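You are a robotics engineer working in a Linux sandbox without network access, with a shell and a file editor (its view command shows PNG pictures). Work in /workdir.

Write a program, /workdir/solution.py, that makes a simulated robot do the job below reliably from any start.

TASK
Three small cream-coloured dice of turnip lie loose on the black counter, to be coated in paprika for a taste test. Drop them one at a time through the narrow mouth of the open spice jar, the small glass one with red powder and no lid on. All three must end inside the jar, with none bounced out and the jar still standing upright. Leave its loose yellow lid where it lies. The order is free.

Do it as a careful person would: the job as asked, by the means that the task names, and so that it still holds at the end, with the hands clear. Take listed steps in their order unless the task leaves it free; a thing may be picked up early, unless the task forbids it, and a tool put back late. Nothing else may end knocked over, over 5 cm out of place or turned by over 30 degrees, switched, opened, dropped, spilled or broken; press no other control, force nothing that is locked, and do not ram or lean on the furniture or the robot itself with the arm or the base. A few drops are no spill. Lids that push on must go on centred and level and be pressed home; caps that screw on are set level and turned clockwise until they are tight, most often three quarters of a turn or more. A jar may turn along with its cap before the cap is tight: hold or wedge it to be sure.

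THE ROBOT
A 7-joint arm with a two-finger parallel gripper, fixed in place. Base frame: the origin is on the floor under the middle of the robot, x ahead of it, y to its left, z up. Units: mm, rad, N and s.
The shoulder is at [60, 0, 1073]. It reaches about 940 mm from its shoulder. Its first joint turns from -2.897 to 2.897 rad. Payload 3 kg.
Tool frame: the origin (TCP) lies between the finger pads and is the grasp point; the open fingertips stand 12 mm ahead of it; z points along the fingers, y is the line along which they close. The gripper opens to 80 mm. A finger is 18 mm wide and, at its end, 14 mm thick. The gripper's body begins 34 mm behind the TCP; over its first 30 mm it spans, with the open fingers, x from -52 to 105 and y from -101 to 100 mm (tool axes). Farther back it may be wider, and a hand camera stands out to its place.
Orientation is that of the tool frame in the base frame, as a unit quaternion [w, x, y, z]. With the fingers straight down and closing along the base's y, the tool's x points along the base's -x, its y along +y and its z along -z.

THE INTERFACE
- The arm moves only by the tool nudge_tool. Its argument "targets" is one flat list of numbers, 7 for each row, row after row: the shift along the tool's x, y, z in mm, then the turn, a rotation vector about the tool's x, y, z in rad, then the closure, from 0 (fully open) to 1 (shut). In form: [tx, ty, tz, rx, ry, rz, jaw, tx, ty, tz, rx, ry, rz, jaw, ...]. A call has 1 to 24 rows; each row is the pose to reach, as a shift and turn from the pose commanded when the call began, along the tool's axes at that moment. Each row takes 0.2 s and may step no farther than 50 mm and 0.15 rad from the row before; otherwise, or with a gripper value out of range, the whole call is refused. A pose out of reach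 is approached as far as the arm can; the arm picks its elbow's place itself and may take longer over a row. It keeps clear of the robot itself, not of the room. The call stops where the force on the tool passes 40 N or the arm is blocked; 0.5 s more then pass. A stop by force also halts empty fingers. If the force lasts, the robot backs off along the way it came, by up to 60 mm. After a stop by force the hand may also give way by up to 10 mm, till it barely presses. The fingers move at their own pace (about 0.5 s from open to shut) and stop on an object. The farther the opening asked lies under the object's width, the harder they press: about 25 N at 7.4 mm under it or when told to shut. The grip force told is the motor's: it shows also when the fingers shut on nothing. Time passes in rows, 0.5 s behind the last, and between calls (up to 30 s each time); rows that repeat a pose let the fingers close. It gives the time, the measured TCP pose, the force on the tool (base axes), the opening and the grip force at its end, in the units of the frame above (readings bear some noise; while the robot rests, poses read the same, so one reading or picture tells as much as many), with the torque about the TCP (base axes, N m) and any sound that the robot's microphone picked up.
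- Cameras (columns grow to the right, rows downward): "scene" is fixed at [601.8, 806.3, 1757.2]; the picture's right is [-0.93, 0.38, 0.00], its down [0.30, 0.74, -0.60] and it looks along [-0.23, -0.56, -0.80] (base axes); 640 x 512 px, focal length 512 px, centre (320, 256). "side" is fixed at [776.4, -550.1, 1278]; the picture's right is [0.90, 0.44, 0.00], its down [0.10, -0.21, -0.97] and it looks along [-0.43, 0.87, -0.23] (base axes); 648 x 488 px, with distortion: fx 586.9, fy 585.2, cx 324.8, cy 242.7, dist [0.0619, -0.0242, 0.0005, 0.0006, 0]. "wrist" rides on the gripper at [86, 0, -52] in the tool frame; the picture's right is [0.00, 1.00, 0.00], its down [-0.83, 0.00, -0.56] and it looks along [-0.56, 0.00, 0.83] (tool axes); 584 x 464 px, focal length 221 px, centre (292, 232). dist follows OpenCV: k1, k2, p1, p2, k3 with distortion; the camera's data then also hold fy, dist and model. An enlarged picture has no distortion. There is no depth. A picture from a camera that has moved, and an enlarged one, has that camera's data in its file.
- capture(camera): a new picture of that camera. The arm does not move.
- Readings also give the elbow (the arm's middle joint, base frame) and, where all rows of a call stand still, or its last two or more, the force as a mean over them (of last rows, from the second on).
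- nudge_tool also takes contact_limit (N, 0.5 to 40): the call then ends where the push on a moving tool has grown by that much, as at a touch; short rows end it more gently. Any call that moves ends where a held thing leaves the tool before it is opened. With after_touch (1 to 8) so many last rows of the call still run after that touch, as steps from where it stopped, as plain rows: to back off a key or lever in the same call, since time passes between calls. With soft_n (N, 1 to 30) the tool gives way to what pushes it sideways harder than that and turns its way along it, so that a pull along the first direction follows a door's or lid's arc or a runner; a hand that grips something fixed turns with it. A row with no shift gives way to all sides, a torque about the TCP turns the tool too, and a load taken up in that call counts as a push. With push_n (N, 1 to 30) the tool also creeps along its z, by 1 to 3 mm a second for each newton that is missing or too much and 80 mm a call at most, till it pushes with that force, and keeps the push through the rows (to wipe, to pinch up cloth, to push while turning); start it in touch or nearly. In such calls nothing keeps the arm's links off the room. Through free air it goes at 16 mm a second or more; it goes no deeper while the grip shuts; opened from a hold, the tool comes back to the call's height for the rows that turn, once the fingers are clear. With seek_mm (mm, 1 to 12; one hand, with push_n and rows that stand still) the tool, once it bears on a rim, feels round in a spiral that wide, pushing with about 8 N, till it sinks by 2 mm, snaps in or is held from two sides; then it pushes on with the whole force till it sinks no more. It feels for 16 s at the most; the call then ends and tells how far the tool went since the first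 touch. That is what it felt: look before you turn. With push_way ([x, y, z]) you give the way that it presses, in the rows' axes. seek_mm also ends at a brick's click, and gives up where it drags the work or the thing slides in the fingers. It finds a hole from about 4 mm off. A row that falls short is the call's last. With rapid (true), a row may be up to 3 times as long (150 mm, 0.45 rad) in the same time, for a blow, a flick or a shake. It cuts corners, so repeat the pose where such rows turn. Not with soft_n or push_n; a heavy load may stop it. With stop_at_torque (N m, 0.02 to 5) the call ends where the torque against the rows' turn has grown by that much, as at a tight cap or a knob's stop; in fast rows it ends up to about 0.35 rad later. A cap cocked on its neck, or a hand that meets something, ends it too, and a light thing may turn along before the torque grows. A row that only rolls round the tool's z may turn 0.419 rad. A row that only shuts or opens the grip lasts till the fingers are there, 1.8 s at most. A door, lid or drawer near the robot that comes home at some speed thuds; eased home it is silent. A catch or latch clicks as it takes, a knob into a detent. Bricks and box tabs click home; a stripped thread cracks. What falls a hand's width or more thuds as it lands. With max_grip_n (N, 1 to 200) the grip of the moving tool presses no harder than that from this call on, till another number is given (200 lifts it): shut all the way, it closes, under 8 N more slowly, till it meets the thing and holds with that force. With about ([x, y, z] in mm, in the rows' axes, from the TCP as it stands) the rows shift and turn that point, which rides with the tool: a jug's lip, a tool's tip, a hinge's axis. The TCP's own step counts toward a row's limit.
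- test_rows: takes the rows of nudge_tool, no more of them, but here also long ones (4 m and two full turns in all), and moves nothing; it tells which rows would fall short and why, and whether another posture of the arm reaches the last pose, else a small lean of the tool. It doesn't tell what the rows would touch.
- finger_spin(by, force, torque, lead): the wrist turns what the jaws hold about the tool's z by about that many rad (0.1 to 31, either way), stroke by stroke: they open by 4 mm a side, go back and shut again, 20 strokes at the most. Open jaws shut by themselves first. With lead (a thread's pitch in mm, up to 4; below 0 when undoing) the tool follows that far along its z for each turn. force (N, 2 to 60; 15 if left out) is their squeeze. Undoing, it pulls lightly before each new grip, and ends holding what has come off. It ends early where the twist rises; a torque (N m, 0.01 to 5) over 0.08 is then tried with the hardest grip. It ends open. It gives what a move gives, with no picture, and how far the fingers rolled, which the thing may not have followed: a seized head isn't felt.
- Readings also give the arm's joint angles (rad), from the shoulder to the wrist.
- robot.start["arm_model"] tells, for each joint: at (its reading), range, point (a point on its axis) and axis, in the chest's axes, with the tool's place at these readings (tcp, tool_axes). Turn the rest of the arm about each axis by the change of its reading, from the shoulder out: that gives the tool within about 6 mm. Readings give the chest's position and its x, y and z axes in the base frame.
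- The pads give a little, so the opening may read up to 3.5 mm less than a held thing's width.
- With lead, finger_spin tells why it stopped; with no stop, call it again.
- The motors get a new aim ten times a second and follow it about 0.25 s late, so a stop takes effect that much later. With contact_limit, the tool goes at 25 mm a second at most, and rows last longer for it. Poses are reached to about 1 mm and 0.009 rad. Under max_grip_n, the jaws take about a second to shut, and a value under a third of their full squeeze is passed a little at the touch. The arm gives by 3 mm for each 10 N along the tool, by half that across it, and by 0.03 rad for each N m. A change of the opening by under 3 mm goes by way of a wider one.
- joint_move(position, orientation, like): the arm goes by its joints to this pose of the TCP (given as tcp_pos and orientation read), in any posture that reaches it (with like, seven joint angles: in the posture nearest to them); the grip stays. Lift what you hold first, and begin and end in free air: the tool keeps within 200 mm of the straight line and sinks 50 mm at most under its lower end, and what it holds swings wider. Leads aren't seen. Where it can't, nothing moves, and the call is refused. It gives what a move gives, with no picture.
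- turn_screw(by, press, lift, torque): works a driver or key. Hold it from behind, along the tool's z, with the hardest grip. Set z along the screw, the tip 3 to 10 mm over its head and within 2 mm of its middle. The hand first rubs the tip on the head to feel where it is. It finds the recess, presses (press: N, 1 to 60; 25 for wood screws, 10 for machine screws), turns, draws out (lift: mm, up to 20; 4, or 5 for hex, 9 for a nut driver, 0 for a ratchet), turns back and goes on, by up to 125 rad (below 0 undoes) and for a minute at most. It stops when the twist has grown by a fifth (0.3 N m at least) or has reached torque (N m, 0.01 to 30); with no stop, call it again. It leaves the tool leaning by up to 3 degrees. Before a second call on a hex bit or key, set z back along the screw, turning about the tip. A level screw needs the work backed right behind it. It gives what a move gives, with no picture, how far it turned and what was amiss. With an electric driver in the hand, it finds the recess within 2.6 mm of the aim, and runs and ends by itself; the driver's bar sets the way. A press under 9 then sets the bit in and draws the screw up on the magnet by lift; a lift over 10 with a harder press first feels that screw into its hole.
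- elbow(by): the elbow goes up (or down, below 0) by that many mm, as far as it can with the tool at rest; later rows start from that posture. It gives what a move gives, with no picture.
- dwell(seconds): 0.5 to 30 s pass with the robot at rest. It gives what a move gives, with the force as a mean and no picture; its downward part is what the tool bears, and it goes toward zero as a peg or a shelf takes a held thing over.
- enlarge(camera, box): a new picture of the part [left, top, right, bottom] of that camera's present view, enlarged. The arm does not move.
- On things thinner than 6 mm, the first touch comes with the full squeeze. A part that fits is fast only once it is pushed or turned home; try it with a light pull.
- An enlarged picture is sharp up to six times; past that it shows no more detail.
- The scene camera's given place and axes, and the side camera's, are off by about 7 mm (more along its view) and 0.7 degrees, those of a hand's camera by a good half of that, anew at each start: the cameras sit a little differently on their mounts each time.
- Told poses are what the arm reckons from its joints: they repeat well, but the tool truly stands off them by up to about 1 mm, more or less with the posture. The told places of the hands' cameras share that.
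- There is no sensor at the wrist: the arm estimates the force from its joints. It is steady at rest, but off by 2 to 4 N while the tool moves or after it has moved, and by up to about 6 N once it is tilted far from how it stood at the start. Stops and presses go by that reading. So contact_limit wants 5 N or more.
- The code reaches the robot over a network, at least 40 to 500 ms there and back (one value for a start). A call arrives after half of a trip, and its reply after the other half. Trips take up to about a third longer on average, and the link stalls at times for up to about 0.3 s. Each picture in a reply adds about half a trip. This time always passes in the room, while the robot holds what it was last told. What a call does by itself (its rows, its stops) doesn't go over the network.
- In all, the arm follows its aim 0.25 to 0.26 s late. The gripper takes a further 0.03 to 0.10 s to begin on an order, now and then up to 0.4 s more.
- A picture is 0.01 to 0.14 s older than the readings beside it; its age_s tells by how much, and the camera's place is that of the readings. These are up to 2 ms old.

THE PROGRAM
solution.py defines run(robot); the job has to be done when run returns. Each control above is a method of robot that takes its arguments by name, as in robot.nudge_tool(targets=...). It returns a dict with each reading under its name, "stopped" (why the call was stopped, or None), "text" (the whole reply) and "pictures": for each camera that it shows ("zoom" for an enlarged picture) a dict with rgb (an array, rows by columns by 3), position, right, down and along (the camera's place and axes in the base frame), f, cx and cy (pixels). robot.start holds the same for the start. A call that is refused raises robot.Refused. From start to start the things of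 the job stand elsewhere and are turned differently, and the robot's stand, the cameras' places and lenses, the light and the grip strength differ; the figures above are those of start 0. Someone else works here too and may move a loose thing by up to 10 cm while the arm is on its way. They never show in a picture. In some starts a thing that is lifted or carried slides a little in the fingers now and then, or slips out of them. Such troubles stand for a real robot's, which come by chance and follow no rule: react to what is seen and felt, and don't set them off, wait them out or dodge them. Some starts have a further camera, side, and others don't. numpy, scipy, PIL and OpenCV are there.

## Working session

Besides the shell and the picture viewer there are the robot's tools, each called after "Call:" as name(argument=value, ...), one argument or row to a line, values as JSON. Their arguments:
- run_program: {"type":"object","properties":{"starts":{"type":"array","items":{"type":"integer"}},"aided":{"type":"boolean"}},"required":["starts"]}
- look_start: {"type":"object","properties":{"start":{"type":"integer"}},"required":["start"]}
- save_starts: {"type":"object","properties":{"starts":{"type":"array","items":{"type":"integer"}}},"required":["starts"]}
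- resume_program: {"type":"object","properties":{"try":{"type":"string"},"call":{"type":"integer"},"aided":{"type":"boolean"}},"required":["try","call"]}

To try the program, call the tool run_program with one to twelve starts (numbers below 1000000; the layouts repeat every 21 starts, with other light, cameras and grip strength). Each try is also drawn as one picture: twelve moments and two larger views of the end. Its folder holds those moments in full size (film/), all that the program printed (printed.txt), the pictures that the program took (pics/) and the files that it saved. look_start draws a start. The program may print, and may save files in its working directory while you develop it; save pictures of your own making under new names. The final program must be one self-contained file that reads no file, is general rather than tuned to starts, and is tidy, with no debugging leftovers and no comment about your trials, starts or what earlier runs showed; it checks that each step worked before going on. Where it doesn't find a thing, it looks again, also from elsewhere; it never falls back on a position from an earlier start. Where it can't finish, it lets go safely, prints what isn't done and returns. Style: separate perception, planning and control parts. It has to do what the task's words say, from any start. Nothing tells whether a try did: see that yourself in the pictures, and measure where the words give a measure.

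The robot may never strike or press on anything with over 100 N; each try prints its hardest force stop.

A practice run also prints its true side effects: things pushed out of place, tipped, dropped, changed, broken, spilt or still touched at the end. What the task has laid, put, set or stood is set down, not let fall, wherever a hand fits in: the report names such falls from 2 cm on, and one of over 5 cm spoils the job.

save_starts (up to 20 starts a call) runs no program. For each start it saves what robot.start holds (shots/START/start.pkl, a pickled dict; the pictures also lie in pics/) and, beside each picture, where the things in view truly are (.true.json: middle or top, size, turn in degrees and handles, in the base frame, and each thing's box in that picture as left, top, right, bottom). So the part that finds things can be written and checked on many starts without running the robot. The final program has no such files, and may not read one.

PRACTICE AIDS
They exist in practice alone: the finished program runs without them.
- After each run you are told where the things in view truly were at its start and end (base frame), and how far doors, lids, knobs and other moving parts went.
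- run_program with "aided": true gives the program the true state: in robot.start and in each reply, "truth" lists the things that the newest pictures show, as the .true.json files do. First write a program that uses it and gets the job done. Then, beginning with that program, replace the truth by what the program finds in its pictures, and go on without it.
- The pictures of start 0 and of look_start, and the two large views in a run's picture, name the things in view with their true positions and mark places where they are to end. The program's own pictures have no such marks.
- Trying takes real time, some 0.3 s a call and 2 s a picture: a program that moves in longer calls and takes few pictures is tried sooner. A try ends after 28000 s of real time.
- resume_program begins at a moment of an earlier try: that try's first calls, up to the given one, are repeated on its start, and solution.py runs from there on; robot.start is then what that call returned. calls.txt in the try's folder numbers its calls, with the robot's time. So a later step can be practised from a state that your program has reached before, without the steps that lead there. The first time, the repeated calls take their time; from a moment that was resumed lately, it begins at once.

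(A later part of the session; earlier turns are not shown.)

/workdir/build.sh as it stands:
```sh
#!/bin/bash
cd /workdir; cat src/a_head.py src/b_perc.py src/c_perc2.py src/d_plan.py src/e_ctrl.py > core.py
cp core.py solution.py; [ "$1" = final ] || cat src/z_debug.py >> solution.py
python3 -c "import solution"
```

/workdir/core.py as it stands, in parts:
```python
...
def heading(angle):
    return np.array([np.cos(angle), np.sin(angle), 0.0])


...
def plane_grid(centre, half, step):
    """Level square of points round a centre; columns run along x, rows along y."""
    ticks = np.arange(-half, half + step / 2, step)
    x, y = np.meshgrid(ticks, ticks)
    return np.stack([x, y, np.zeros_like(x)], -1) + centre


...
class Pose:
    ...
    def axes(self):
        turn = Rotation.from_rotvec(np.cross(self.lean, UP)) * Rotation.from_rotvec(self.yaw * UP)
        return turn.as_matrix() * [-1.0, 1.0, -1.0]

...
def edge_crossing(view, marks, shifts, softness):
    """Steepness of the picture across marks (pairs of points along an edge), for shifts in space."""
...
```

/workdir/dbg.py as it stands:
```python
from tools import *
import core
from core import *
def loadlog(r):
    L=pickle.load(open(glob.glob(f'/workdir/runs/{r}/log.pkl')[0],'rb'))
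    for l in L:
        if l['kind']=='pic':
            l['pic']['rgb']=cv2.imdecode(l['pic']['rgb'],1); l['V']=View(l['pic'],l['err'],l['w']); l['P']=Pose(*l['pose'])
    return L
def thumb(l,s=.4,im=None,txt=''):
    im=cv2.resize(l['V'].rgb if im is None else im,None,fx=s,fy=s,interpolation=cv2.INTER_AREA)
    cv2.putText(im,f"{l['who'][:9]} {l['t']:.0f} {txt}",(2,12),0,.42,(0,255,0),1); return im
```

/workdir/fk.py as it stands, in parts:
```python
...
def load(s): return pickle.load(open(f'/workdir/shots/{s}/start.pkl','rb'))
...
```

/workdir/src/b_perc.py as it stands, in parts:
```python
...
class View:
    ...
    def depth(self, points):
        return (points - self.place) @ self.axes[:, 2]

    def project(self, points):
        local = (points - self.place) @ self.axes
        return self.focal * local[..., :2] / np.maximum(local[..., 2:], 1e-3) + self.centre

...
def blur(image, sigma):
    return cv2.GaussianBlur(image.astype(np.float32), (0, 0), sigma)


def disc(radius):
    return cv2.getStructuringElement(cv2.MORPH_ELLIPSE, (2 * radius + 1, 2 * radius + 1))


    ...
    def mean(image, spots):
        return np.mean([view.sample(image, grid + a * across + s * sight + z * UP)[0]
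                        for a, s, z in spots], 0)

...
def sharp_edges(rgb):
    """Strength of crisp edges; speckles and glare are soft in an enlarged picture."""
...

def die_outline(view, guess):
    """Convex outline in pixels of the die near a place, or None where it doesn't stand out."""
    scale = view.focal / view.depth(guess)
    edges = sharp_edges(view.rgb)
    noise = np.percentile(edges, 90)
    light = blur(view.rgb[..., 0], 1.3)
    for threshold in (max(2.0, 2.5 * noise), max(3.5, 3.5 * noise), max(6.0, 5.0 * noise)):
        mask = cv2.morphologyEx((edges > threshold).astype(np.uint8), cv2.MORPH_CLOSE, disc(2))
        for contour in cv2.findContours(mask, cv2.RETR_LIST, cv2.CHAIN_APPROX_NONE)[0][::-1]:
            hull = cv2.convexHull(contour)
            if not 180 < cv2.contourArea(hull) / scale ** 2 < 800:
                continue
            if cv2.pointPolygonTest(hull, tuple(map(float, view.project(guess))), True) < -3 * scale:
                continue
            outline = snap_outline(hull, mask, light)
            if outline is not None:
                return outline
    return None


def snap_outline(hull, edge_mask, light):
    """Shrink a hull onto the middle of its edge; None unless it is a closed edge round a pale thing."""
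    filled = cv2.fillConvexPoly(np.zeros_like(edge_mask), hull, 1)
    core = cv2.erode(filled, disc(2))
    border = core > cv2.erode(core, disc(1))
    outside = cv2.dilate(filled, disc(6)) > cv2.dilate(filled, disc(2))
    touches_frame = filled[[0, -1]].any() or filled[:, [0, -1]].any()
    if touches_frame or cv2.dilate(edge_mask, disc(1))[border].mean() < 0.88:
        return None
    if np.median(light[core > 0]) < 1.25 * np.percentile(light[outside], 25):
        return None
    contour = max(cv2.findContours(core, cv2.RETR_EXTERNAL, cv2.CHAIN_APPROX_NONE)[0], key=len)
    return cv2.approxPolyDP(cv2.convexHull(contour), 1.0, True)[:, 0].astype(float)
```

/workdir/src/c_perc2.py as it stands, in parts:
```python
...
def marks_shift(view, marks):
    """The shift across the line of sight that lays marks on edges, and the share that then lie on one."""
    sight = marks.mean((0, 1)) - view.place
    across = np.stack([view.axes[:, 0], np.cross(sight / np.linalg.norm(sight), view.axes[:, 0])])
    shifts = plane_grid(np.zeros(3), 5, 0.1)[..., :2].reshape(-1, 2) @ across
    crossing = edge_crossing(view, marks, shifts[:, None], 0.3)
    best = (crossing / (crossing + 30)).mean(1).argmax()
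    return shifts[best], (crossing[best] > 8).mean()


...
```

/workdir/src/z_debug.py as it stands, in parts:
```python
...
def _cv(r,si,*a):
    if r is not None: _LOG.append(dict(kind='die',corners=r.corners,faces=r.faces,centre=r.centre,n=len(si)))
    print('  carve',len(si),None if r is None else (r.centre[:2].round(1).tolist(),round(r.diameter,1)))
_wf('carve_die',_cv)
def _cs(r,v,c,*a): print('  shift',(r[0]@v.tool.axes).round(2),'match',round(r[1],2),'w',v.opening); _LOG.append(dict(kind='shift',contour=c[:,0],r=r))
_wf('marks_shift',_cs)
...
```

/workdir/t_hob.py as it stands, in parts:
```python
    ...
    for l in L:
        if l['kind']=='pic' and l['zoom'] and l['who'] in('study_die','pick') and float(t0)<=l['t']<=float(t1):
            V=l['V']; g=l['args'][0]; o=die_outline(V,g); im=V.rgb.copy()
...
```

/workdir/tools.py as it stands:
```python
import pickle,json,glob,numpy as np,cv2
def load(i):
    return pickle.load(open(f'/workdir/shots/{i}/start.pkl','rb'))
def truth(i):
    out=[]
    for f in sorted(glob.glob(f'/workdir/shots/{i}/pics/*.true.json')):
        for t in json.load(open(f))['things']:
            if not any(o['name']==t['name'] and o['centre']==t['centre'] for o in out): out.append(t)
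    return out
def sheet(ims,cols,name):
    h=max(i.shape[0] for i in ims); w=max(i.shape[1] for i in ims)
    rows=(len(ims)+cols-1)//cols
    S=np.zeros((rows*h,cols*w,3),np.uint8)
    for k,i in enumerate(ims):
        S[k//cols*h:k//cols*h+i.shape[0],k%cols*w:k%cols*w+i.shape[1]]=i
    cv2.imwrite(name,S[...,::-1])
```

View /workdir/pics/a.png

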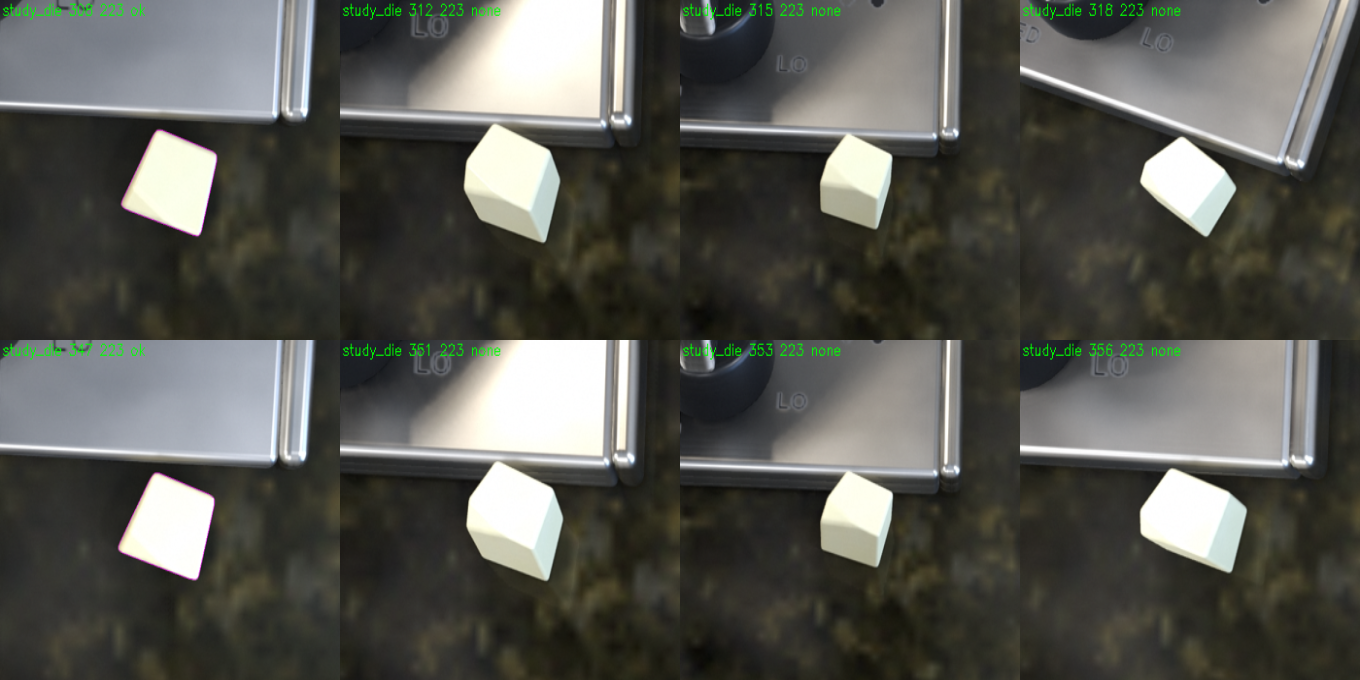

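```bash
cd /workdir && python3 - <<'E'
p='src/b_perc.py'; s=open(p).read()
a=s.index('def die_outline'); b=s.index('def snap_outline')
s=s[:a]+'''def closed_edges(edge_mask):
    contours, _ = cv2.findContours(edge_mask, cv2.RETR_LIST, cv2.CHAIN_APPROX_NONE)
    return [cv2.convexHull(contour) for contour in contours[::-1]]


def joined_faces(edge_mask, light, middle, scale):
    """Hull of the pale, flat faces round a pixel, with their edges; other edges may run into these."""
    count, labels = cv2.connectedComponents(1 - edge_mask, connectivity=4)
    distance = np.hypot(*(np.indices(labels.shape)[::-1] - middle[:, None, None])) / scale
    faces = np.setdiff1d(labels[distance < 12], np.r_[0, labels[distance > 22]])
    shades = np.array([np.median(light[labels == face]) for face in faces])
    body = np.isin(labels, faces[shades > 0.4 * shades.max(initial=0)]).astype(np.uint8)
    for _ in range(7):
        body |= cv2.dilate(body, disc(1)) & edge_mask
    body = cv2.morphologyEx(body, cv2.MORPH_OPEN, disc(5))
    return [cv2.convexHull(cv2.findNonZero(body))] if body.any() else []


def die_outline(view, guess):
    """Convex outline in pixels of the die near a place, or None where it doesn't stand out."""
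    middle, scale = view.project(guess), view.focal / view.depth(guess)
    edges = sharp_edges(view.rgb)
    noise = np.percentile(edges, 90)
    light = blur(view.rgb[..., 0], 1.3)
    masks = [cv2.morphologyEx((edges > threshold).astype(np.uint8), cv2.MORPH_CLOSE, disc(2))
             for threshold in (max(2.0, 2.5 * noise), max(3.5, 3.5 * noise), max(6.0, 5.0 * noise))]
    finders = (closed_edges, lambda mask: joined_faces(mask, light, middle, scale))
    for find, mask in itertools.product(finders, masks):
        for hull in find(mask):
            sized = 180 < cv2.contourArea(hull) / scale ** 2 < 800
            if sized and cv2.pointPolygonTest(hull, middle.tolist(), True) > -3 * scale:
                outline = snap_outline(hull, mask, light)
                if outline is not None:
                    return outline
    return None


'''+s[b:]
open(p,'w').write(s)
E
./build.sh; cat > t_faces.py <<'E'
from dbg import *
import sys,os,pickle
S=[]
for r in sorted(os.listdir('runs')):
    if r[:3] not in ('012','013','022','028','029','030','032'): continue
    try: L=loadlog(r)
    except Exception as e: continue
    for k,l in enumerate(L):
        if l['kind']=='pic' and l['zoom'] and l['who'] in('study_die','pick') and l['closure']<1:
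            S.append((r,l['t'],l['who'],l['V'],l['args'][0]))
print(len(S))
ce=core.closed_edges; jf=core.joined_faces
out=[]
for r,t,who,V,g in S:
    core.closed_edges=ce; core.joined_faces=lambda *a:[]
    a=core.die_outline(V,g)
    core.closed_edges=lambda m:[]; core.joined_faces=jf
    b=core.die_outline(V,g)
    out.append((r,t,who,V,g,a,b))
pickle.dump(out,open('/tmp/faces.pkl','wb'))
E
time python3 t_faces.py; cat > t_faces2.py <<'E'
from dbg import *
O=pickle.load(open('/tmp/faces.pkl','rb'))
D=np.array([heading(a)[:2] for a in np.arange(0,6.28,.1)])
rows=[]
for r,t,who,V,g,a,b in O:
    if a is not None and b is not None:
        d=((b@D.T).max(0)-(a@D.T).max(0))/(V.focal/V.depth(g)); rows.append((d.min(),d.max(),d.mean()))
rows=np.array(rows); print(len(O),len(rows)); print(np.percentile(rows,[1,5,25,50,75,95,99],axis=0).round(2))
for who in ('study_die','pick'):
    print(who,[(x,y,sum((o[5] is not None)==x and (o[6] is not None)==y and o[2]==who for o in O)) for x in (1,0) for y in (1,0)])
def sheet_of(sel,name):
    ims=[]
    for r,t,who,V,g,a,b in sel:
        im=V.rgb.copy()
        if b is not None: cv2.polylines(im,[b.round().astype(np.int32)],True,(255,0,255),2)
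        c=np.clip(V.project(g).astype(int),150,np.array(im.shape[1::-1])-150); im=cv2.resize(im[c[1]-150:c[1]+150,c[0]-150:c[0]+150],(190,190),interpolation=cv2.INTER_AREA)
        cv2.putText(im,f'{r[-3:]} {t:.0f} {who[:4]}',(2,12),0,.42,(0,255,0),1); ims.append(im)
    sheet(ims[:48],8,name)
sheet_of([o for o in O if o[5] is None and o[6] is not None],'pics/a.png')
sheet_of([o for o in O if o[5] is None and o[6] is None and not o[0].startswith('029')],'pics/b.png')
E
python3 t_faces2.py
```

```text
739
739 633
[[-0.84  0.   -0.11]
 [-0.46  0.   -0.06]
 [-0.16  0.   -0.02]
 [-0.12  0.05 -0.01]
 [-0.08  0.09 -0.  ]
 [ 0.    0.14  0.  ]
 [ 0.    0.21  0.02]]
study_die [(1, 1, 547), (1, 0, 6), (0, 1, 15), (0, 0, 33)]
pick [(1, 1, 86), (1, 0, 20), (0, 1, 1), (0, 0, 31)]
real	1m4.800s
user	1m1.009s
sys	0m3.360s
```

View /workdir/pics/a.png

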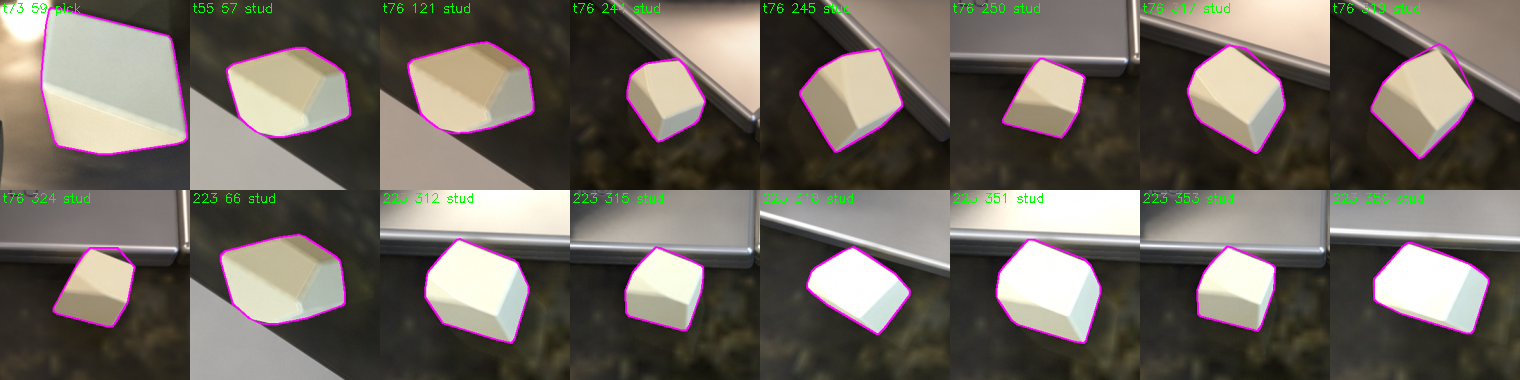

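View /workdir/pics/b.png

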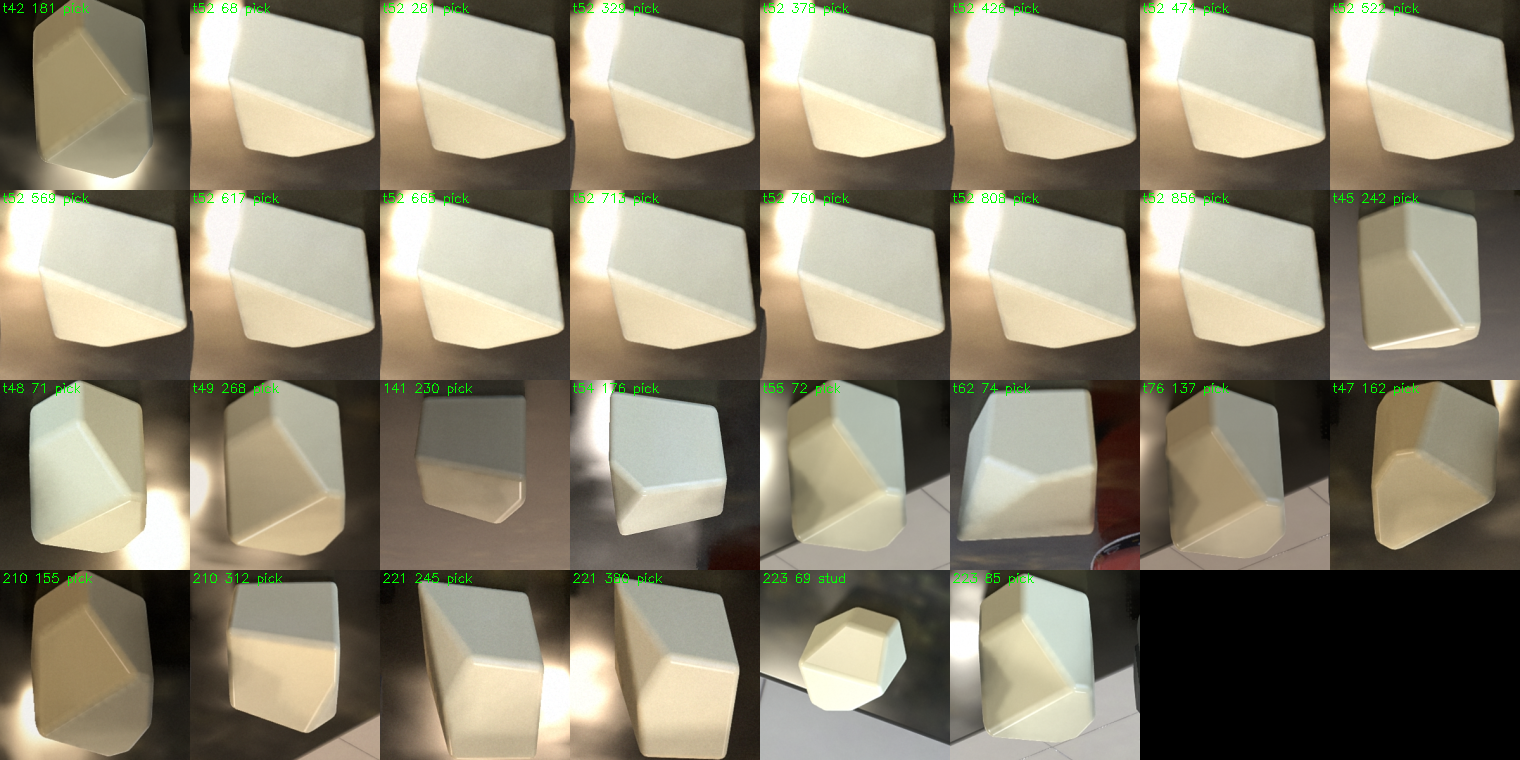

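```bash
cd /workdir && cat > t_rim.py <<'E'
from dbg import *
import sys
ims=[]
for r in sys.argv[1:]:
    L=loadlog(r)
    idx=[k for k,l in enumerate(L) if l['kind']=='shift']
    for n,k in enumerate(idx):
        if L[k-1]['who']=='check_load' and np.linalg.norm(L[k]['r'][0])>0.85:
            for kk in (idx[n-1],k):
                l=L[kk-1]; im=l['V'].rgb.copy()
                for q in l['V'].project(L[kk]['contour']+(L[kk]['r'][0] if kk!=k else 0))[::2]: cv2.circle(im,tuple(int(v) for v in q),2,(255,0,255),-1)
                ims.append(cv2.resize(thumb(l,.5,im,r[-3:]),(255,255)))
print(len(ims)); sheet(ims,6,'pics/a.png')
E
python3 t_rim.py 030_start47 032_start210 032_start218 032_start220 032_start221 032_start223
```

```text
18
```

View /workdir/pics/a.png

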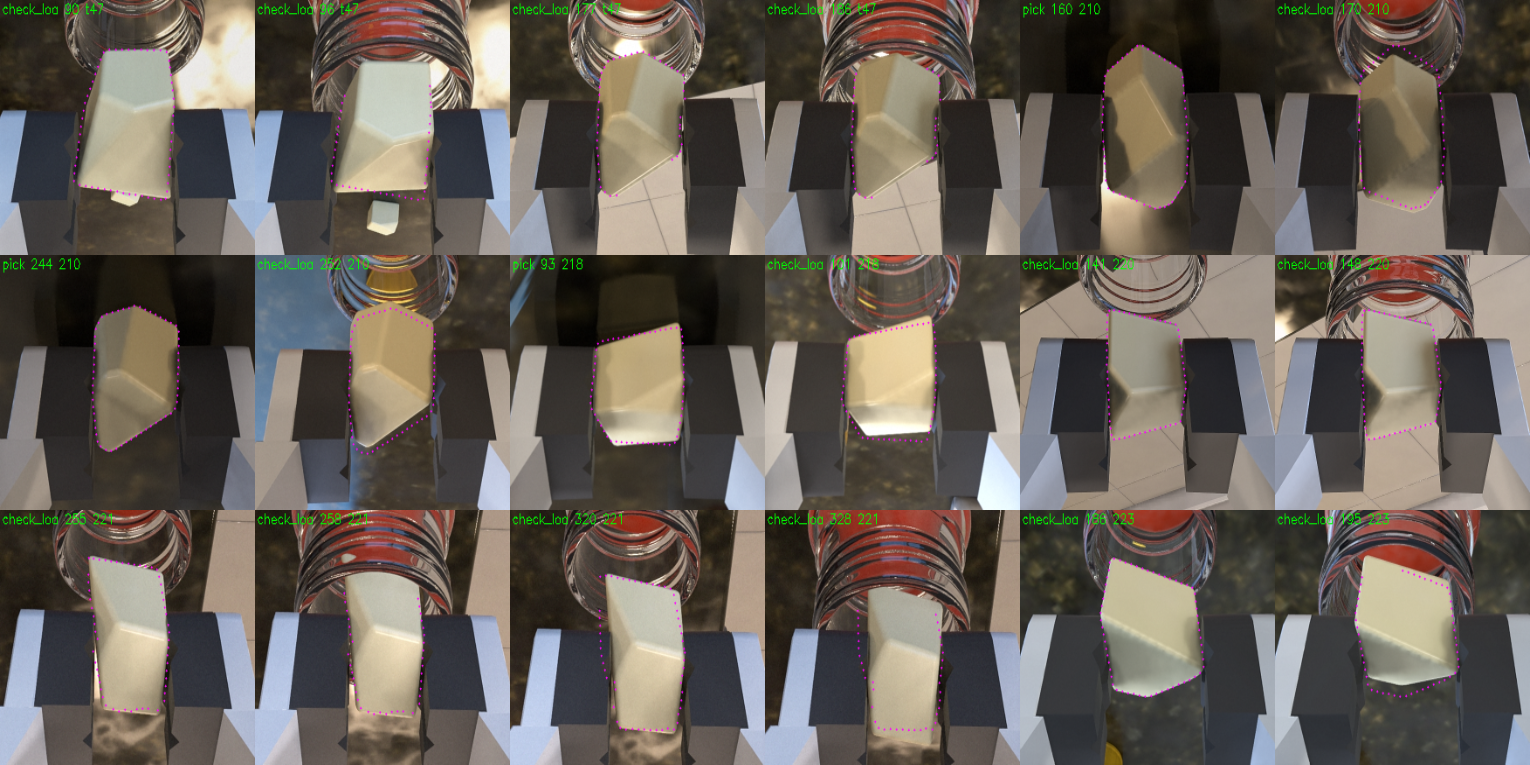

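```bash
cd /workdir && sed -i "s/_LOG.append(dict(kind='shift',contour=c\[:,0\],r=r))/_LOG.append(dict(kind='shift',contour=c[:,0],marks=c,r=r))/" src/z_debug.py && cat > t_sh.py <<'E'
from dbg import *
import os
C=[]
for r in sorted(os.listdir('runs')):
    if r[:3] not in ('013','022','028','029','030','032'): continue
    try: L=loadlog(r)
    except Exception: continue
    for k,l in enumerate(L):
        if l['kind']=='shift' and L[k-1]['kind']=='pic':
            V=L[k-1]['V']; p=l['contour']
            if p.ndim!=2 or len(p)<10: continue
            nx=np.roll(p,-1,0)-p; pv=p-np.roll(p,1,0)
            d=np.where((np.linalg.norm(nx,axis=1)<=np.linalg.norm(pv,axis=1)*1.5)[:,None],nx,pv)
            marks=np.stack([p,p+d],1)
            sight = marks.mean((0, 1)) - V.place
            across = np.stack([V.axes[:, 0], np.cross(sight / np.linalg.norm(sight), V.axes[:, 0])])
            g=plane_grid(np.zeros(3), 5, 0.1)[..., :2].reshape(-1, 2)
            cr=edge_crossing(V, marks, (g@across)[:, None], 0.3)
            size=np.linalg.norm(g,axis=1)
            res=[]
            for K,pen in ((30,0),(10,0),(10,.008),(5,.008),(10,.015)):
                sc=(cr/(cr+K)).mean(1)-pen*size; b=sc.argmax(); res.append(round(float(g[b,1]),1))
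            sc=(cr/(cr+10)).mean(1)
            C.append((r[-3:],round(L[k-1]['t']),L[k-1]['who'][:5],res,round(float(sc[size<0.6].max()/sc.max()),2)))
print(len(C))
for c in C:
    if max(map(abs,c[3]))>0.8: print(c)
E
python3 t_sh.py
```

```text
279
('t49', 132, 'pick', [1.5, 1.6, 1.5, 2.2, 1.5], 0.71)
('t49', 140, 'check', [-1.5, -1.5, -1.5, -1.5, -1.5], 0.88)
('t46', 83, 'check', [-1.1, -1.1, -1.1, -1.1, -1.1], 0.75)
('t46', 217, 'check', [-0.9, -0.9, -0.8, -0.7, -0.8], 0.97)
('t51', 180, 'check', [-1.0, -1.0, -1.0, -1.0, -1.0], 0.84)
('t55', 167, 'check', [2.4, 2.3, 2.3, 2.3, 2.3], 0.71)
('t55', 251, 'check', [3.7, 3.6, 3.6, 3.5, 3.6], 0.75)
('t56', 73, 'check', [1.7, 1.7, 1.7, 1.5, 1.5], 0.93)
('t60', 167, 'check', [-1.8, -1.8, -1.8, -1.7, -1.8], 0.5)
('t60', 308, 'check', [2.7, 2.8, 2.7, 2.8, 2.7], 0.88)
('t60', 382, 'check', [0.9, 0.9, 0.9, 0.9, 0.9], 0.96)
('t62', 91, 'check', [1.0, 1.0, 1.0, 1.0, 1.0], 0.95)
('t62', 259, 'check', [0.9, 0.9, 0.9, 0.9, 0.9], 0.93)
('t62', 435, 'check', [1.6, 1.7, 1.7, 1.7, 1.6], 0.92)
('t76', 84, 'check', [3.6, 3.5, 3.5, 3.4, 3.5], 0.8)
('t42', 115, 'check', [1.1, 1.3, 1.3, 1.3, 1.1], 0.85)
('t47', 96, 'check', [1.1, -1.1, -0.7, -0.7, -0.7], 0.96)
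('210', 170, 'check', [1.2, 1.0, 1.0, 0.9, 1.0], 0.89)
('210', 252, 'check', [-1.1, -1.1, -1.1, -1.1, -1.1], 0.73)
('218', 93, 'pick', [1.8, 1.8, 1.8, 1.8, 1.8], 0.66)
('218', 101, 'check', [-0.9, -0.9, -0.8, -0.8, -0.8], 0.97)
('220', 148, 'check', [-2.3, 0.2, 0.2, 0.2, 0.2], 1.0)
('220', 209, 'check', [0.8, 0.9, 0.8, 0.8, 0.8], 0.98)
('221', 258, 'check', [-2.6, 0.2, 0.2, 0.2, 0.2], 1.0)
('221', 328, 'check', [2.6, 2.7, 2.7, 2.7, 2.6], 0.78)
('223', 195, 'check', [-1.3, -1.3, -1.3, -1.3, -1.3], 0.9)
```

```bash
cd /workdir && python3 - <<'E'
p='src/c_perc2.py'; s=open(p).read()
s=s.replace("best = (crossing / (crossing + 30)).mean(1).argmax()","best = ((crossing / (crossing + 10)).mean(1) - 0.008 * np.linalg.norm(shifts, axis=1)).argmax()")
open(p,'w').write(s)
p='src/z_debug.py'; s=open(p).read()
s=s.replace("def _cs(r,v,c,*a): print(","def _cs(r,v,c,*a): (np.linalg.norm(r[0]*[1,1,1])>0.9 or r[1]<0.7) and print(")
s=s.replace("    print('  carve',len(si),","    if r is None or len(si)!=5: print('  carve',len(si),")
open(p,'w').write(s)
E
./build.sh
```

```text
(no output)
```

Call:
run_program(
  starts=[223,244,211,212,213,214],
)

```text
start 223: the program ran to its end; ended at 302 s after 199 calls; force stops 0; side effects: none; picture: runs/033_start223/film.png
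truly, at the start (base frame, mm): turnip chunk middle [10.0, 658.0, 918.0], turned -26.0 degrees; paprika jar middle [182.0, 490.0, 960.0], turned 67.0 degrees; turnip chunk middle [151.0, 861.0, 917.0], turned -92.0 degrees; turnip chunk middle [386.0, 321.0, 918.0], turned -19.0 degrees
truly, at the end (base frame, mm): turnip chunk middle [175.0, 491.0, 922.0], turned -90.0 degrees; paprika jar middle [182.0, 490.0, 960.0], turned 67.0 degrees; turnip chunk middle [171.0, 493.0, 935.0], turned -112.0 degrees; turnip chunk middle [190.0, 488.0, 927.0], turned -33.0 degrees; lid middle [410.0, 481.0, 919.0], turned -45.0 degrees
truly, parts that move: top utensil unit drawer slides from 0 (shut) to 475 (open) mm: 0 at the start, 0 to 0 on the way, 0 at the end; front right knob turns from 0 (shut) to 240 (open) degrees: 0 at the start, 0 to 0 on the way, 0 at the end; back right knob turns from 0 (shut) to 240 (open) degrees: 0 at the start, 0 to 0 on the way, 0 at the end; oven temperature dial turns from 0 (shut) to 260 (open) degrees: 0 at the start, 0 to 0 on the way, 0 at the end; second utensil unit drawer slides from 0 (shut) to 475 (open) mm: 0 at the start, 0 to 0 on the way, 0 at the end; warming knob turns from 0 (shut) to 240 (open) degrees: 0 at the start, 0 to 0 on the way, 0 at the end
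  ready t 6.9 [1.213, -0.148, -0.014, 1.698, 0.002, 1.6, 0.002]
  cal [ 3.3  0.7 11.2] [0.44 0.41 0.07] 910.25
  survey t 39.5 j3 -0.557 jar [200. 490.] [[12.0, 656.0], [388.0, 320.0], [154.0, 860.0]]
  carve 4 ([12.2, 656.2], 24.4)
  grip w 17.2 F 6.5 roll 93 lean 0 tip 3.7 j3 -0.634 t 87.5
  tip 0 risk 0.0 0.0 depth 1.8
1 of 3 dice are in the jar
  ready t 115.3 [1.171, -0.15, 0.028, 1.702, 0.002, 1.597, -0.003]
  survey t 124.1 j3 0.351 jar [183. 490.] [[386.0, 322.0], [154.0, 861.0]]
  carve 4 ([385.2, 321.4], 26.0)
  grip w 19.0 F 5.0 roll -31 lean 0 tip 8.1 j3 -0.038 t 170.0
  tip 8 risk 1.08 0.0 depth 6.3
2 of 3 dice are in the jar
  survey t 205.4 j3 0.403 jar [182. 490.] [[154.0, 861.0]]
  carve 4 ([153.1, 862.3], 24.4)
  grip w 17.8 F 6.4 roll 125 lean 49 tip 5.5 j3 0.094 t 245.0
  stray 0.04
  tip 0 risk 0.0 0.0 depth 3.6
3 of 3 dice are in the jar
  survey t 298.7 j3 0.019 jar [183. 490.] []
done: all three dice are in the jar

start 244: the program ran to its end; ended at 332 s after 258 calls; force stops 0; side effects: none; picture: runs/033_start244/film.png
truly, at the start (base frame, mm): turnip chunk middle [10.0, 658.0, 918.0], turned -26.0 degrees; paprika jar middle [182.0, 490.0, 960.0], turned 67.0 degrees; turnip chunk middle [151.0, 861.0, 917.0], turned -92.0 degrees; turnip chunk middle [386.0, 321.0, 918.0], turned -19.0 degrees
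truly, at the end (base frame, mm): turnip chunk middle [181.0, 490.0, 922.0], turned -96.0 degrees; paprika jar middle [182.0, 490.0, 960.0], turned 67.0 degrees; turnip chunk middle [186.0, 485.0, 949.0], turned -176.0 degrees; turnip chunk middle [182.0, 488.0, 938.0], turned 1.0 degrees; lid middle [410.0, 481.0, 919.0], turned -45.0 degrees
truly, parts that move: top utensil unit drawer slides from 0 (shut) to 475 (open) mm: 0 at the start, 0 to 0 on the way, 0 at the end; front right knob turns from 0 (shut) to 240 (open) degrees: 0 at the start, 0 to 0 on the way, 0 at the end; back right knob turns from 0 (shut) to 240 (open) degrees: 0 at the start, 0 to 0 on the way, 0 at the end; oven temperature dial turns from 0 (shut) to 260 (open) degrees: 0 at the start, 0 to 0 on the way, 0 at the end; second utensil unit drawer slides from 0 (shut) to 475 (open) mm: 0 at the start, 0 to 0 on the way, 0 at the end; warming knob turns from 0 (shut) to 240 (open) degrees: 0 at the start, 0 to 0 on the way, 0 at the end
  ready t 13.0 [1.18, -0.152, 0.019, 1.7, 0.003, 1.602, 0.0]
  cal [ 1.6 -0.2 -1.6] [ 0.18 -0.15  0.06] 909.67
  survey t 39.3 j3 0.286 jar [185. 495.] [[10.0, 656.0], [387.0, 321.0], [153.0, 861.0]]
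  carve 4 ([10.3, 656.0], 24.4)
  grip w 17.3 F 7.1 roll 93 lean 0 tip 3.7 j3 0.202 t 79.4
  tip 0 risk 0.0 0.0 depth 1.6
1 of 3 dice are in the jar
  survey t 106.6 j3 -0.129 jar [182. 490.] [[387.0, 322.0], [152.0, 863.0]]
  carve 4 ([383.9, 322.4], 25.4)
  grip w 19.0 F 6.9 roll -35 lean 10 tip 7.8 j3 -0.037 t 148.4
  tip 4 risk 0.23 0.0 depth 5.8
  shift [-2.08 -0.7  -2.82] match 0.74 w 18.7
setback: the die has shifted in the fingers
  survey t 184.9 j3 0.349 jar [182. 489.] [[293.0, 597.0], [152.0, 864.0]]
  carve 4 ([291.8, 595.6], 25.9)
  grip w 19.0 F 6.7 roll -35 lean 0 tip 7.6 j3 -0.003 t 224.5
  tip 8 risk 0.82 0.0 depth 5.8
2 of 3 dice are in the jar
  survey t 249.0 j3 0.281 jar [182. 490.] [[152.0, 863.0]]
  carve 4 ([151.4, 861.7], 24.0)
  grip w 18.5 F 7.7 roll 125 lean 49 tip 3.2 j3 0.023 t 282.3
  shift [ 0.44 -0.5   0.67] match 1.0 w 18.5
  tip 0 risk 0.0 0.0 depth 1.1
3 of 3 dice are in the jar
  survey t 329.8 j3 -0.04 jar [181. 490.] []
done: all three dice are in the jar

start 211: the program ran to its end; ended at 414 s after 327 calls; force stops 0; side effects: none; picture: runs/033_start211/film.png
truly, at the start (base frame, mm): turnip chunk middle [167.0, 750.0, 918.0], turned -33.0 degrees; paprika jar middle [240.0, 614.0, 960.0], turned -19.0 degrees; turnip chunk middle [200.0, 690.0, 917.0], turned -80.0 degrees; turnip chunk middle [307.0, 581.0, 918.0], turned 71.0 degrees; lid middle [445.0, 516.0, 919.0], turned -45.0 degrees
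truly, at the end (base frame, mm): turnip chunk middle [247.0, 618.0, 950.0], turned -45.0 degrees; paprika jar middle [240.0, 614.0, 960.0], turned -19.0 degrees; turnip chunk middle [241.0, 619.0, 935.0], turned -65.0 degrees; turnip chunk middle [241.0, 614.0, 922.0], turned 85.0 degrees; lid middle [445.0, 516.0, 919.0], turned -45.0 degrees; top utensil unit drawer middle [284.0, 783.0, 789.0], slid to 0.0 (shut 0.0, open 475.0); front right knob middle [184.0, 962.0, 930.0], turned to 0.0 degrees (shut 0.0, open 240.0); onion slice middle [452.0, 943.0, 943.0], turned -174.0 degrees; onion slice middle [469.0, 927.0, 933.0], turned -123.0 degrees
truly, parts that move: top utensil unit drawer slides from 0 (shut) to 475 (open) mm: 0 at the start, 0 to 0 on the way, 0 at the end; front right knob turns from 0 (shut) to 240 (open) degrees: 0 at the start, 0 to 0 on the way, 0 at the end; back right knob turns from 0 (shut) to 240 (open) degrees: 0 at the start, 0 to 0 on the way, 0 at the end; oven temperature dial turns from 0 (shut) to 260 (open) degrees: 0 at the start, 0 to 0 on the way, 0 at the end; second utensil unit drawer slides from 0 (shut) to 475 (open) mm: 0 at the start, 0 to 0 on the way, 0 at the end; warming knob turns from 0 (shut) to 240 (open) degrees: 0 at the start, 0 to 0 on the way, 0 at the end
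  ready t 4.4 [1.134, -0.15, 0.059, 1.698, 0.01, 1.6, -0.009]
  cal [-0.3  0.1  5.7] [0.24 0.11 0.18] 911.39
  survey t 29.7 j3 0.276 jar [245. 620.] [[307.0, 580.0], [167.0, 748.0], [200.0, 690.0], [309.0, 433.0]]
  carve 4 ([307.1, 579.1], 26.4)
  grip w 18.8 F 8.0 roll 37 lean -10 tip 8.1 j3 0.223 t 64.8
  shift [ 0.   -1.8   0.01] match 0.96 w 18.8
  shift [-0.36  0.7  -0.48] match 0.91 w 18.5
  tip 8 risk 0.99 0.24 depth 7.6
  shift [ 0.59 -0.4   0.81] match 0.85 w 18.8
setback: the die has shifted in the fingers
  survey t 100.7 j3 0.574 jar [241. 614.] [[330.0, 492.0], [167.0, 748.0], [200.0, 690.0], [309.0, 433.0]]
  carve 4 ([330.8, 491.1], 26.6)
  grip w 18.8 F 8.6 roll 37 lean 0 tip 8.1 j3 0.414 t 136.2
  shift [-0.35 -1.6  -0.48] match 0.98 w 18.8
  tip 8 risk 1.41 0.36 depth 6.1
1 of 3 dice are in the jar
  survey t 159.9 j3 0.267 jar [241. 614.] [[167.0, 748.0], [201.0, 691.0], [309.0, 433.0]]
  carve 4 ([167.4, 750.1], 24.5)
  grip w 19.0 F 4.8 roll -19 lean 0 tip 4.0 j3 0.293 t 195.7
  shift [0.84 0.11 1.24] match 0.98 w 18.8
setback: the die has shifted in the fingers
  survey t 227.9 j3 0.606 jar [241. 614.] [[330.0, 493.0], [201.0, 690.0], [309.0, 433.0]]
  carve 4 ([200.7, 691.8], 23.8)
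  grip w 15.1 F 6.8 roll 53 lean 30 tip 4.1 j3 2.046 t 270.2
  shift [ 0.11 -1.2   0.17] match 1.0 w 15.1
  tip 0 risk 0.0 0.0 depth 2.1
2 of 3 dice are in the jar
  ready t 299.8 [1.15, -0.148, 0.045, 1.696, 0.005, 1.606, 0.0]
  survey t 306.4 j3 0.284 jar [241. 614.] [[329.0, 493.0], [309.0, 433.0]]
setback: a close look shows no die there
  survey t 327.3 j3 0.339 jar [241. 614.] [[329.0, 493.0]]
  carve 4 ([330.4, 493.0], 24.5)
  grip w 17.1 F 6.6 roll -79 lean 0 tip 4.2 j3 0.195 t 366.4
  tip 0 risk 0.0 0.0 depth 1.9
3 of 3 dice are in the jar
  survey t 410.8 j3 0.925 jar [241. 613.] []
done: all three dice are in the jar

start 212: the program ran to its end; ended at 317 s after 233 calls; force stops 0; side effects: none; picture: runs/033_start212/film.png
truly, at the start (base frame, mm): turnip chunk middle [202.0, 554.0, 918.0], turned 125.0 degrees; paprika jar middle [289.0, 585.0, 960.0], turned 50.0 degrees; turnip chunk middle [67.0, 712.0, 917.0], turned 151.0 degrees; turnip chunk middle [366.0, 588.0, 918.0], turned 90.0 degrees; lid middle [481.0, 481.0, 919.0], turned -45.0 degrees; lamb piece middle [710.0, 499.0, 932.0], turned -75.0 degrees; lamb piece middle [742.0, 496.0, 952.0], turned -43.0 degrees; lamb piece middle [746.0, 462.0, 933.0], turned -15.0 degrees
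truly, at the end (base frame, mm): turnip chunk middle [289.0, 585.0, 922.0], turned 124.0 degrees; paprika jar middle [289.0, 585.0, 960.0], turned 50.0 degrees; turnip chunk middle [290.0, 593.0, 948.0], turned 139.0 degrees; turnip chunk middle [291.0, 586.0, 937.0], turned 111.0 degrees; lid middle [481.0, 481.0, 919.0], turned -45.0 degrees; top utensil unit drawer middle [319.0, 748.0, 789.0], slid to 0.0 (shut 0.0, open 475.0); front right knob middle [219.0, 926.0, 930.0], turned to 0.0 degrees (shut 0.0, open 240.0); onion slice middle [506.0, 869.0, 937.0], turned -113.0 degrees; onion slice middle [524.0, 866.0, 937.0], turned -103.0 degrees; onion slice middle [488.0, 908.0, 943.0], turned -174.0 degrees; onion slice middle [505.0, 892.0, 933.0], turned -123.0 degrees; onion slice middle [525.0, 868.0, 926.0], turned -115.0 degrees; onion slice middle [547.0, 859.0, 938.0], turned -83.0 degrees; onion slice middle [522.0, 869.0, 921.0], turned -104.0 degrees; onion slice middle [552.0, 860.0, 931.0], turned -86.0 degrees; onion slice middle [513.0, 896.0, 928.0], turned -140.0 degrees
truly, parts that move: top utensil unit drawer slides from 0 (shut) to 475 (open) mm: 0 at the start, 0 to 0 on the way, 0 at the end; front right knob turns from 0 (shut) to 240 (open) degrees: 0 at the start, 0 to 0 on the way, 0 at the end; oven temperature dial turns from 0 (shut) to 260 (open) degrees: 0 at the start, 0 to 0 on the way, 0 at the end; back right knob turns from 0 (shut) to 240 (open) degrees: 0 at the start, 0 to 0 on the way, 0 at the end
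  ready t 4.5 [1.147, -0.148, 0.035, 1.698, 0.009, 1.602, -0.005]
  cal [ 0.4 -0.8  3.7] [ 0.06 -0.21  0.07] 909.71
  survey t 32.5 j3 0.22 jar [290. 590.] [[202.0, 553.0], [365.0, 585.0], [67.0, 711.0], [344.0, 399.0]]
  carve 4 ([202.0, 554.9], 24.3)
  grip w 17.3 F 8.3 roll 85 lean 0 tip 4.4 j3 0.143 t 74.6
  tip 0 risk 0.0 0.0 depth 2.0
1 of 3 dice are in the jar
  survey t 101.6 j3 -0.126 jar [289. 585.] [[364.0, 585.0], [67.0, 711.0], [344.0, 399.0]]
  carve 4 ([365.7, 585.7], 26.2)
  grip w 18.9 F 8.5 roll 61 lean -20 tip 8.4 j3 0.22 t 144.3
  tip 8 risk 1.17 0.23 depth 8.4
2 of 3 dice are in the jar
  survey t 171.5 j3 0.019 jar [289. 584.] [[67.0, 711.0], [344.0, 399.0]]
  carve 4 ([67.4, 711.5], 24.4)
  grip w 15.4 F 8.4 roll 93 lean 0 tip 4.0 j3 0.541 t 213.3
  tip 0 risk 0.0 0.0 depth 1.8
3 of 3 dice are in the jar
  survey t 264.2 j3 1.1 jar [289. 585.] [[344.0, 399.0]]
setback: a close look shows no die there
  ready t 289.4 [1.133, -0.147, 0.059, 1.695, 0.009, 1.604, -0.005]
  survey t 313.9 j3 0.445 jar [289. 585.] []
done: all three dice are in the jar

start 213: the program ran to its end; ended at 284 s after 201 calls; force stops 0; side effects: none; picture: runs/033_start213/film.png
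truly, at the start (base frame, mm): turnip chunk middle [27.0, 815.0, 918.0], turned -62.0 degrees; paprika jar middle [293.0, 610.0, 960.0], turned 82.0 degrees; turnip chunk middle [188.0, 637.0, 917.0], turned 112.0 degrees; turnip chunk middle [282.0, 737.0, 918.0], turned 117.0 degrees; lid middle [445.0, 516.0, 919.0], turned -45.0 degrees; lamb piece middle [675.0, 534.0, 932.0], turned -75.0 degrees; lamb piece middle [707.0, 532.0, 952.0], turned -43.0 degrees
truly, at the end (base frame, mm): turnip chunk middle [286.0, 610.0, 950.0], turned 145.0 degrees; paprika jar middle [293.0, 610.0, 960.0], turned 82.0 degrees; turnip chunk middle [291.0, 610.0, 921.0], turned 124.0 degrees; turnip chunk middle [287.0, 609.0, 934.0], turned 129.0 degrees; lid middle [445.0, 516.0, 919.0], turned -45.0 degrees; spoon rest middle [622.0, 672.0, 924.0], turned 48.0 degrees; lamb piece middle [675.0, 534.0, 932.0], turned -75.0 degrees
truly, parts that move: top utensil unit drawer slides from 0 (shut) to 475 (open) mm: 0 at the start, 0 to 0 on the way, 0 at the end; front right knob turns from 0 (shut) to 240 (open) degrees: 0 at the start, 0 to 0 on the way, 0 at the end; back right knob turns from 0 (shut) to 240 (open) degrees: 0 at the start, 0 to 0 on the way, 0 at the end; warming knob turns from 0 (shut) to 240 (open) degrees: 0 at the start, 0 to 0 on the way, 0 at the end
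  ready t 4.4 [1.121, -0.147, 0.072, 1.695, 0.009, 1.606, -0.01]
  cal [-0.8 -2.   0.4] [0.19 0.05 0.55] 911.05
  survey t 33.3 j3 0.243 jar [295. 620.] [[188.0, 635.0], [281.0, 734.0], [30.0, 811.0], [26.0, 813.0]]
  carve 4 ([187.6, 635.4], 24.5)
  grip w 15.1 F 4.9 roll 64 lean 20 tip 4.0 j3 0.197 t 78.0
  tip 0 risk 0.0 0.0 depth 1.7
1 of 3 dice are in the jar
  survey t 108.0 j3 0.04 jar [292. 610.] [[282.0, 734.0], [26.0, 813.0]]
  carve 4 ([281.9, 734.8], 26.3)
  grip w 19.0 F 7.0 roll 73 lean 0 tip 8.4 j3 0.276 t 147.1
  tip 8 risk 0.98 0.09 depth 6.4
2 of 3 dice are in the jar
  survey t 174.4 j3 0.066 jar [292. 609.] [[26.0, 813.0]]
  carve 4 ([25.6, 813.6], 24.1)
  grip w 17.2 F 5.9 roll 61 lean -20 tip 4.0 j3 0.433 t 219.8
  tip 0 risk 0.0 0.0 depth 1.6
setback: stopped in row 4: the held thing left the tool; the commanded pose is now the measured one
  survey t 278.1 j3 0.857 jar [292. 609.] []
done: all three dice are in the jar

start 214: the program ran to its end; ended at 298 s after 207 calls; force stops 0; side effects: none; picture: runs/033_start214/film.png
truly, at the start (base frame, mm): turnip chunk middle [101.0, 706.0, 918.0], turned 38.0 degrees; paprika jar middle [204.0, 641.0, 960.0], turned 21.0 degrees; turnip chunk middle [6.0, 805.0, 917.0], turned 107.0 degrees; turnip chunk middle [202.0, 537.0, 918.0], turned 106.0 degrees
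truly, at the end (base frame, mm): turnip chunk middle [205.0, 647.0, 934.0], turned 80.0 degrees; paprika jar middle [204.0, 641.0, 960.0], turned 21.0 degrees; turnip chunk middle [198.0, 644.0, 952.0], turned -34.0 degrees; turnip chunk middle [202.0, 642.0, 922.0], turned 124.0 degrees; lid middle [410.0, 481.0, 919.0], turned -45.0 degrees; front right knob middle [148.0, 926.0, 930.0], turned to 0.0 degrees (shut 0.0, open 240.0); onion slice middle [435.0, 869.0, 937.0], turned -113.0 degrees; onion slice middle [417.0, 908.0, 943.0], turned -174.0 degrees; onion slice middle [453.0, 866.0, 937.0], turned -103.0 degrees; onion slice middle [434.0, 892.0, 933.0], turned -123.0 degrees; onion slice middle [415.0, 912.0, 933.0], turned -153.0 degrees; onion slice middle [476.0, 859.0, 938.0], turned -83.0 degrees; onion slice middle [442.0, 896.0, 928.0], turned -140.0 degrees; onion slice middle [412.0, 934.0, 945.0], turned 156.0 degrees; onion slice middle [412.0, 936.0, 938.0], turned 149.0 degrees; steel bowl middle [467.0, 917.0, 949.0], turned -45.0 degrees
truly, parts that move: top utensil unit drawer slides from 0 (shut) to 475 (open) mm: 0 at the start, 0 to 0 on the way, 0 at the end; front right knob turns from 0 (shut) to 240 (open) degrees: 0 at the start, 0 to 0 on the way, 0 at the end; back right knob turns from 0 (shut) to 240 (open) degrees: 0 at the start, 0 to 0 on the way, 0 at the end; oven temperature dial turns from 0 (shut) to 260 (open) degrees: 0 at the start, 0 to 0 on the way, 0 at the end; warming knob turns from 0 (shut) to 240 (open) degrees: 0 at the start, 0 to 0 on the way, 0 at the end
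  ready t 13.9 [1.176, -0.148, 0.023, 1.698, 0.002, 1.604, -0.002]
  cal [-1.8  0.4  4.3] [ 0.03 -0.43 -0.03] 909.7
  survey t 44.8 j3 -0.487 jar [200. 645.] [[201.0, 534.0], [102.0, 702.0], [7.0, 802.0]]
  carve 4 ([202.3, 534.0], 26.3)
  grip w 18.9 F 4.9 roll 61 lean 0 tip 8.7 j3 -0.333 t 87.0
  tip 8 risk 1.14 0.07 depth 6.4
1 of 3 dice are in the jar
  survey t 118.8 j3 -0.531 jar [204. 641.] [[101.0, 702.0], [7.0, 802.0]]
  carve 4 ([101.3, 705.0], 23.8)
  grip w 17.1 F 4.9 roll -3 lean 10 tip 4.4 j3 -0.38 t 166.5
  shift [0.58 0.1  0.82] match 0.85 w 17.1
  tip 0 risk 0.0 0.0 depth 2.1
2 of 3 dice are in the jar
  survey t 197.4 j3 -0.585 jar [204. 641.] [[7.0, 802.0]]
  carve 4 ([6.6, 802.9], 24.2)
  grip w 15.2 F 4.5 roll 45 lean -10 tip 4.2 j3 -0.304 t 242.9
  shift [-0.3  0.8 -0.4] match 1.0 w 15.2
  tip 0 risk 0.0 0.0 depth 1.8
3 of 3 dice are in the jar
  survey t 295.1 j3 -0.178 jar [204. 641.] []
done: all three dice are in the jar
```

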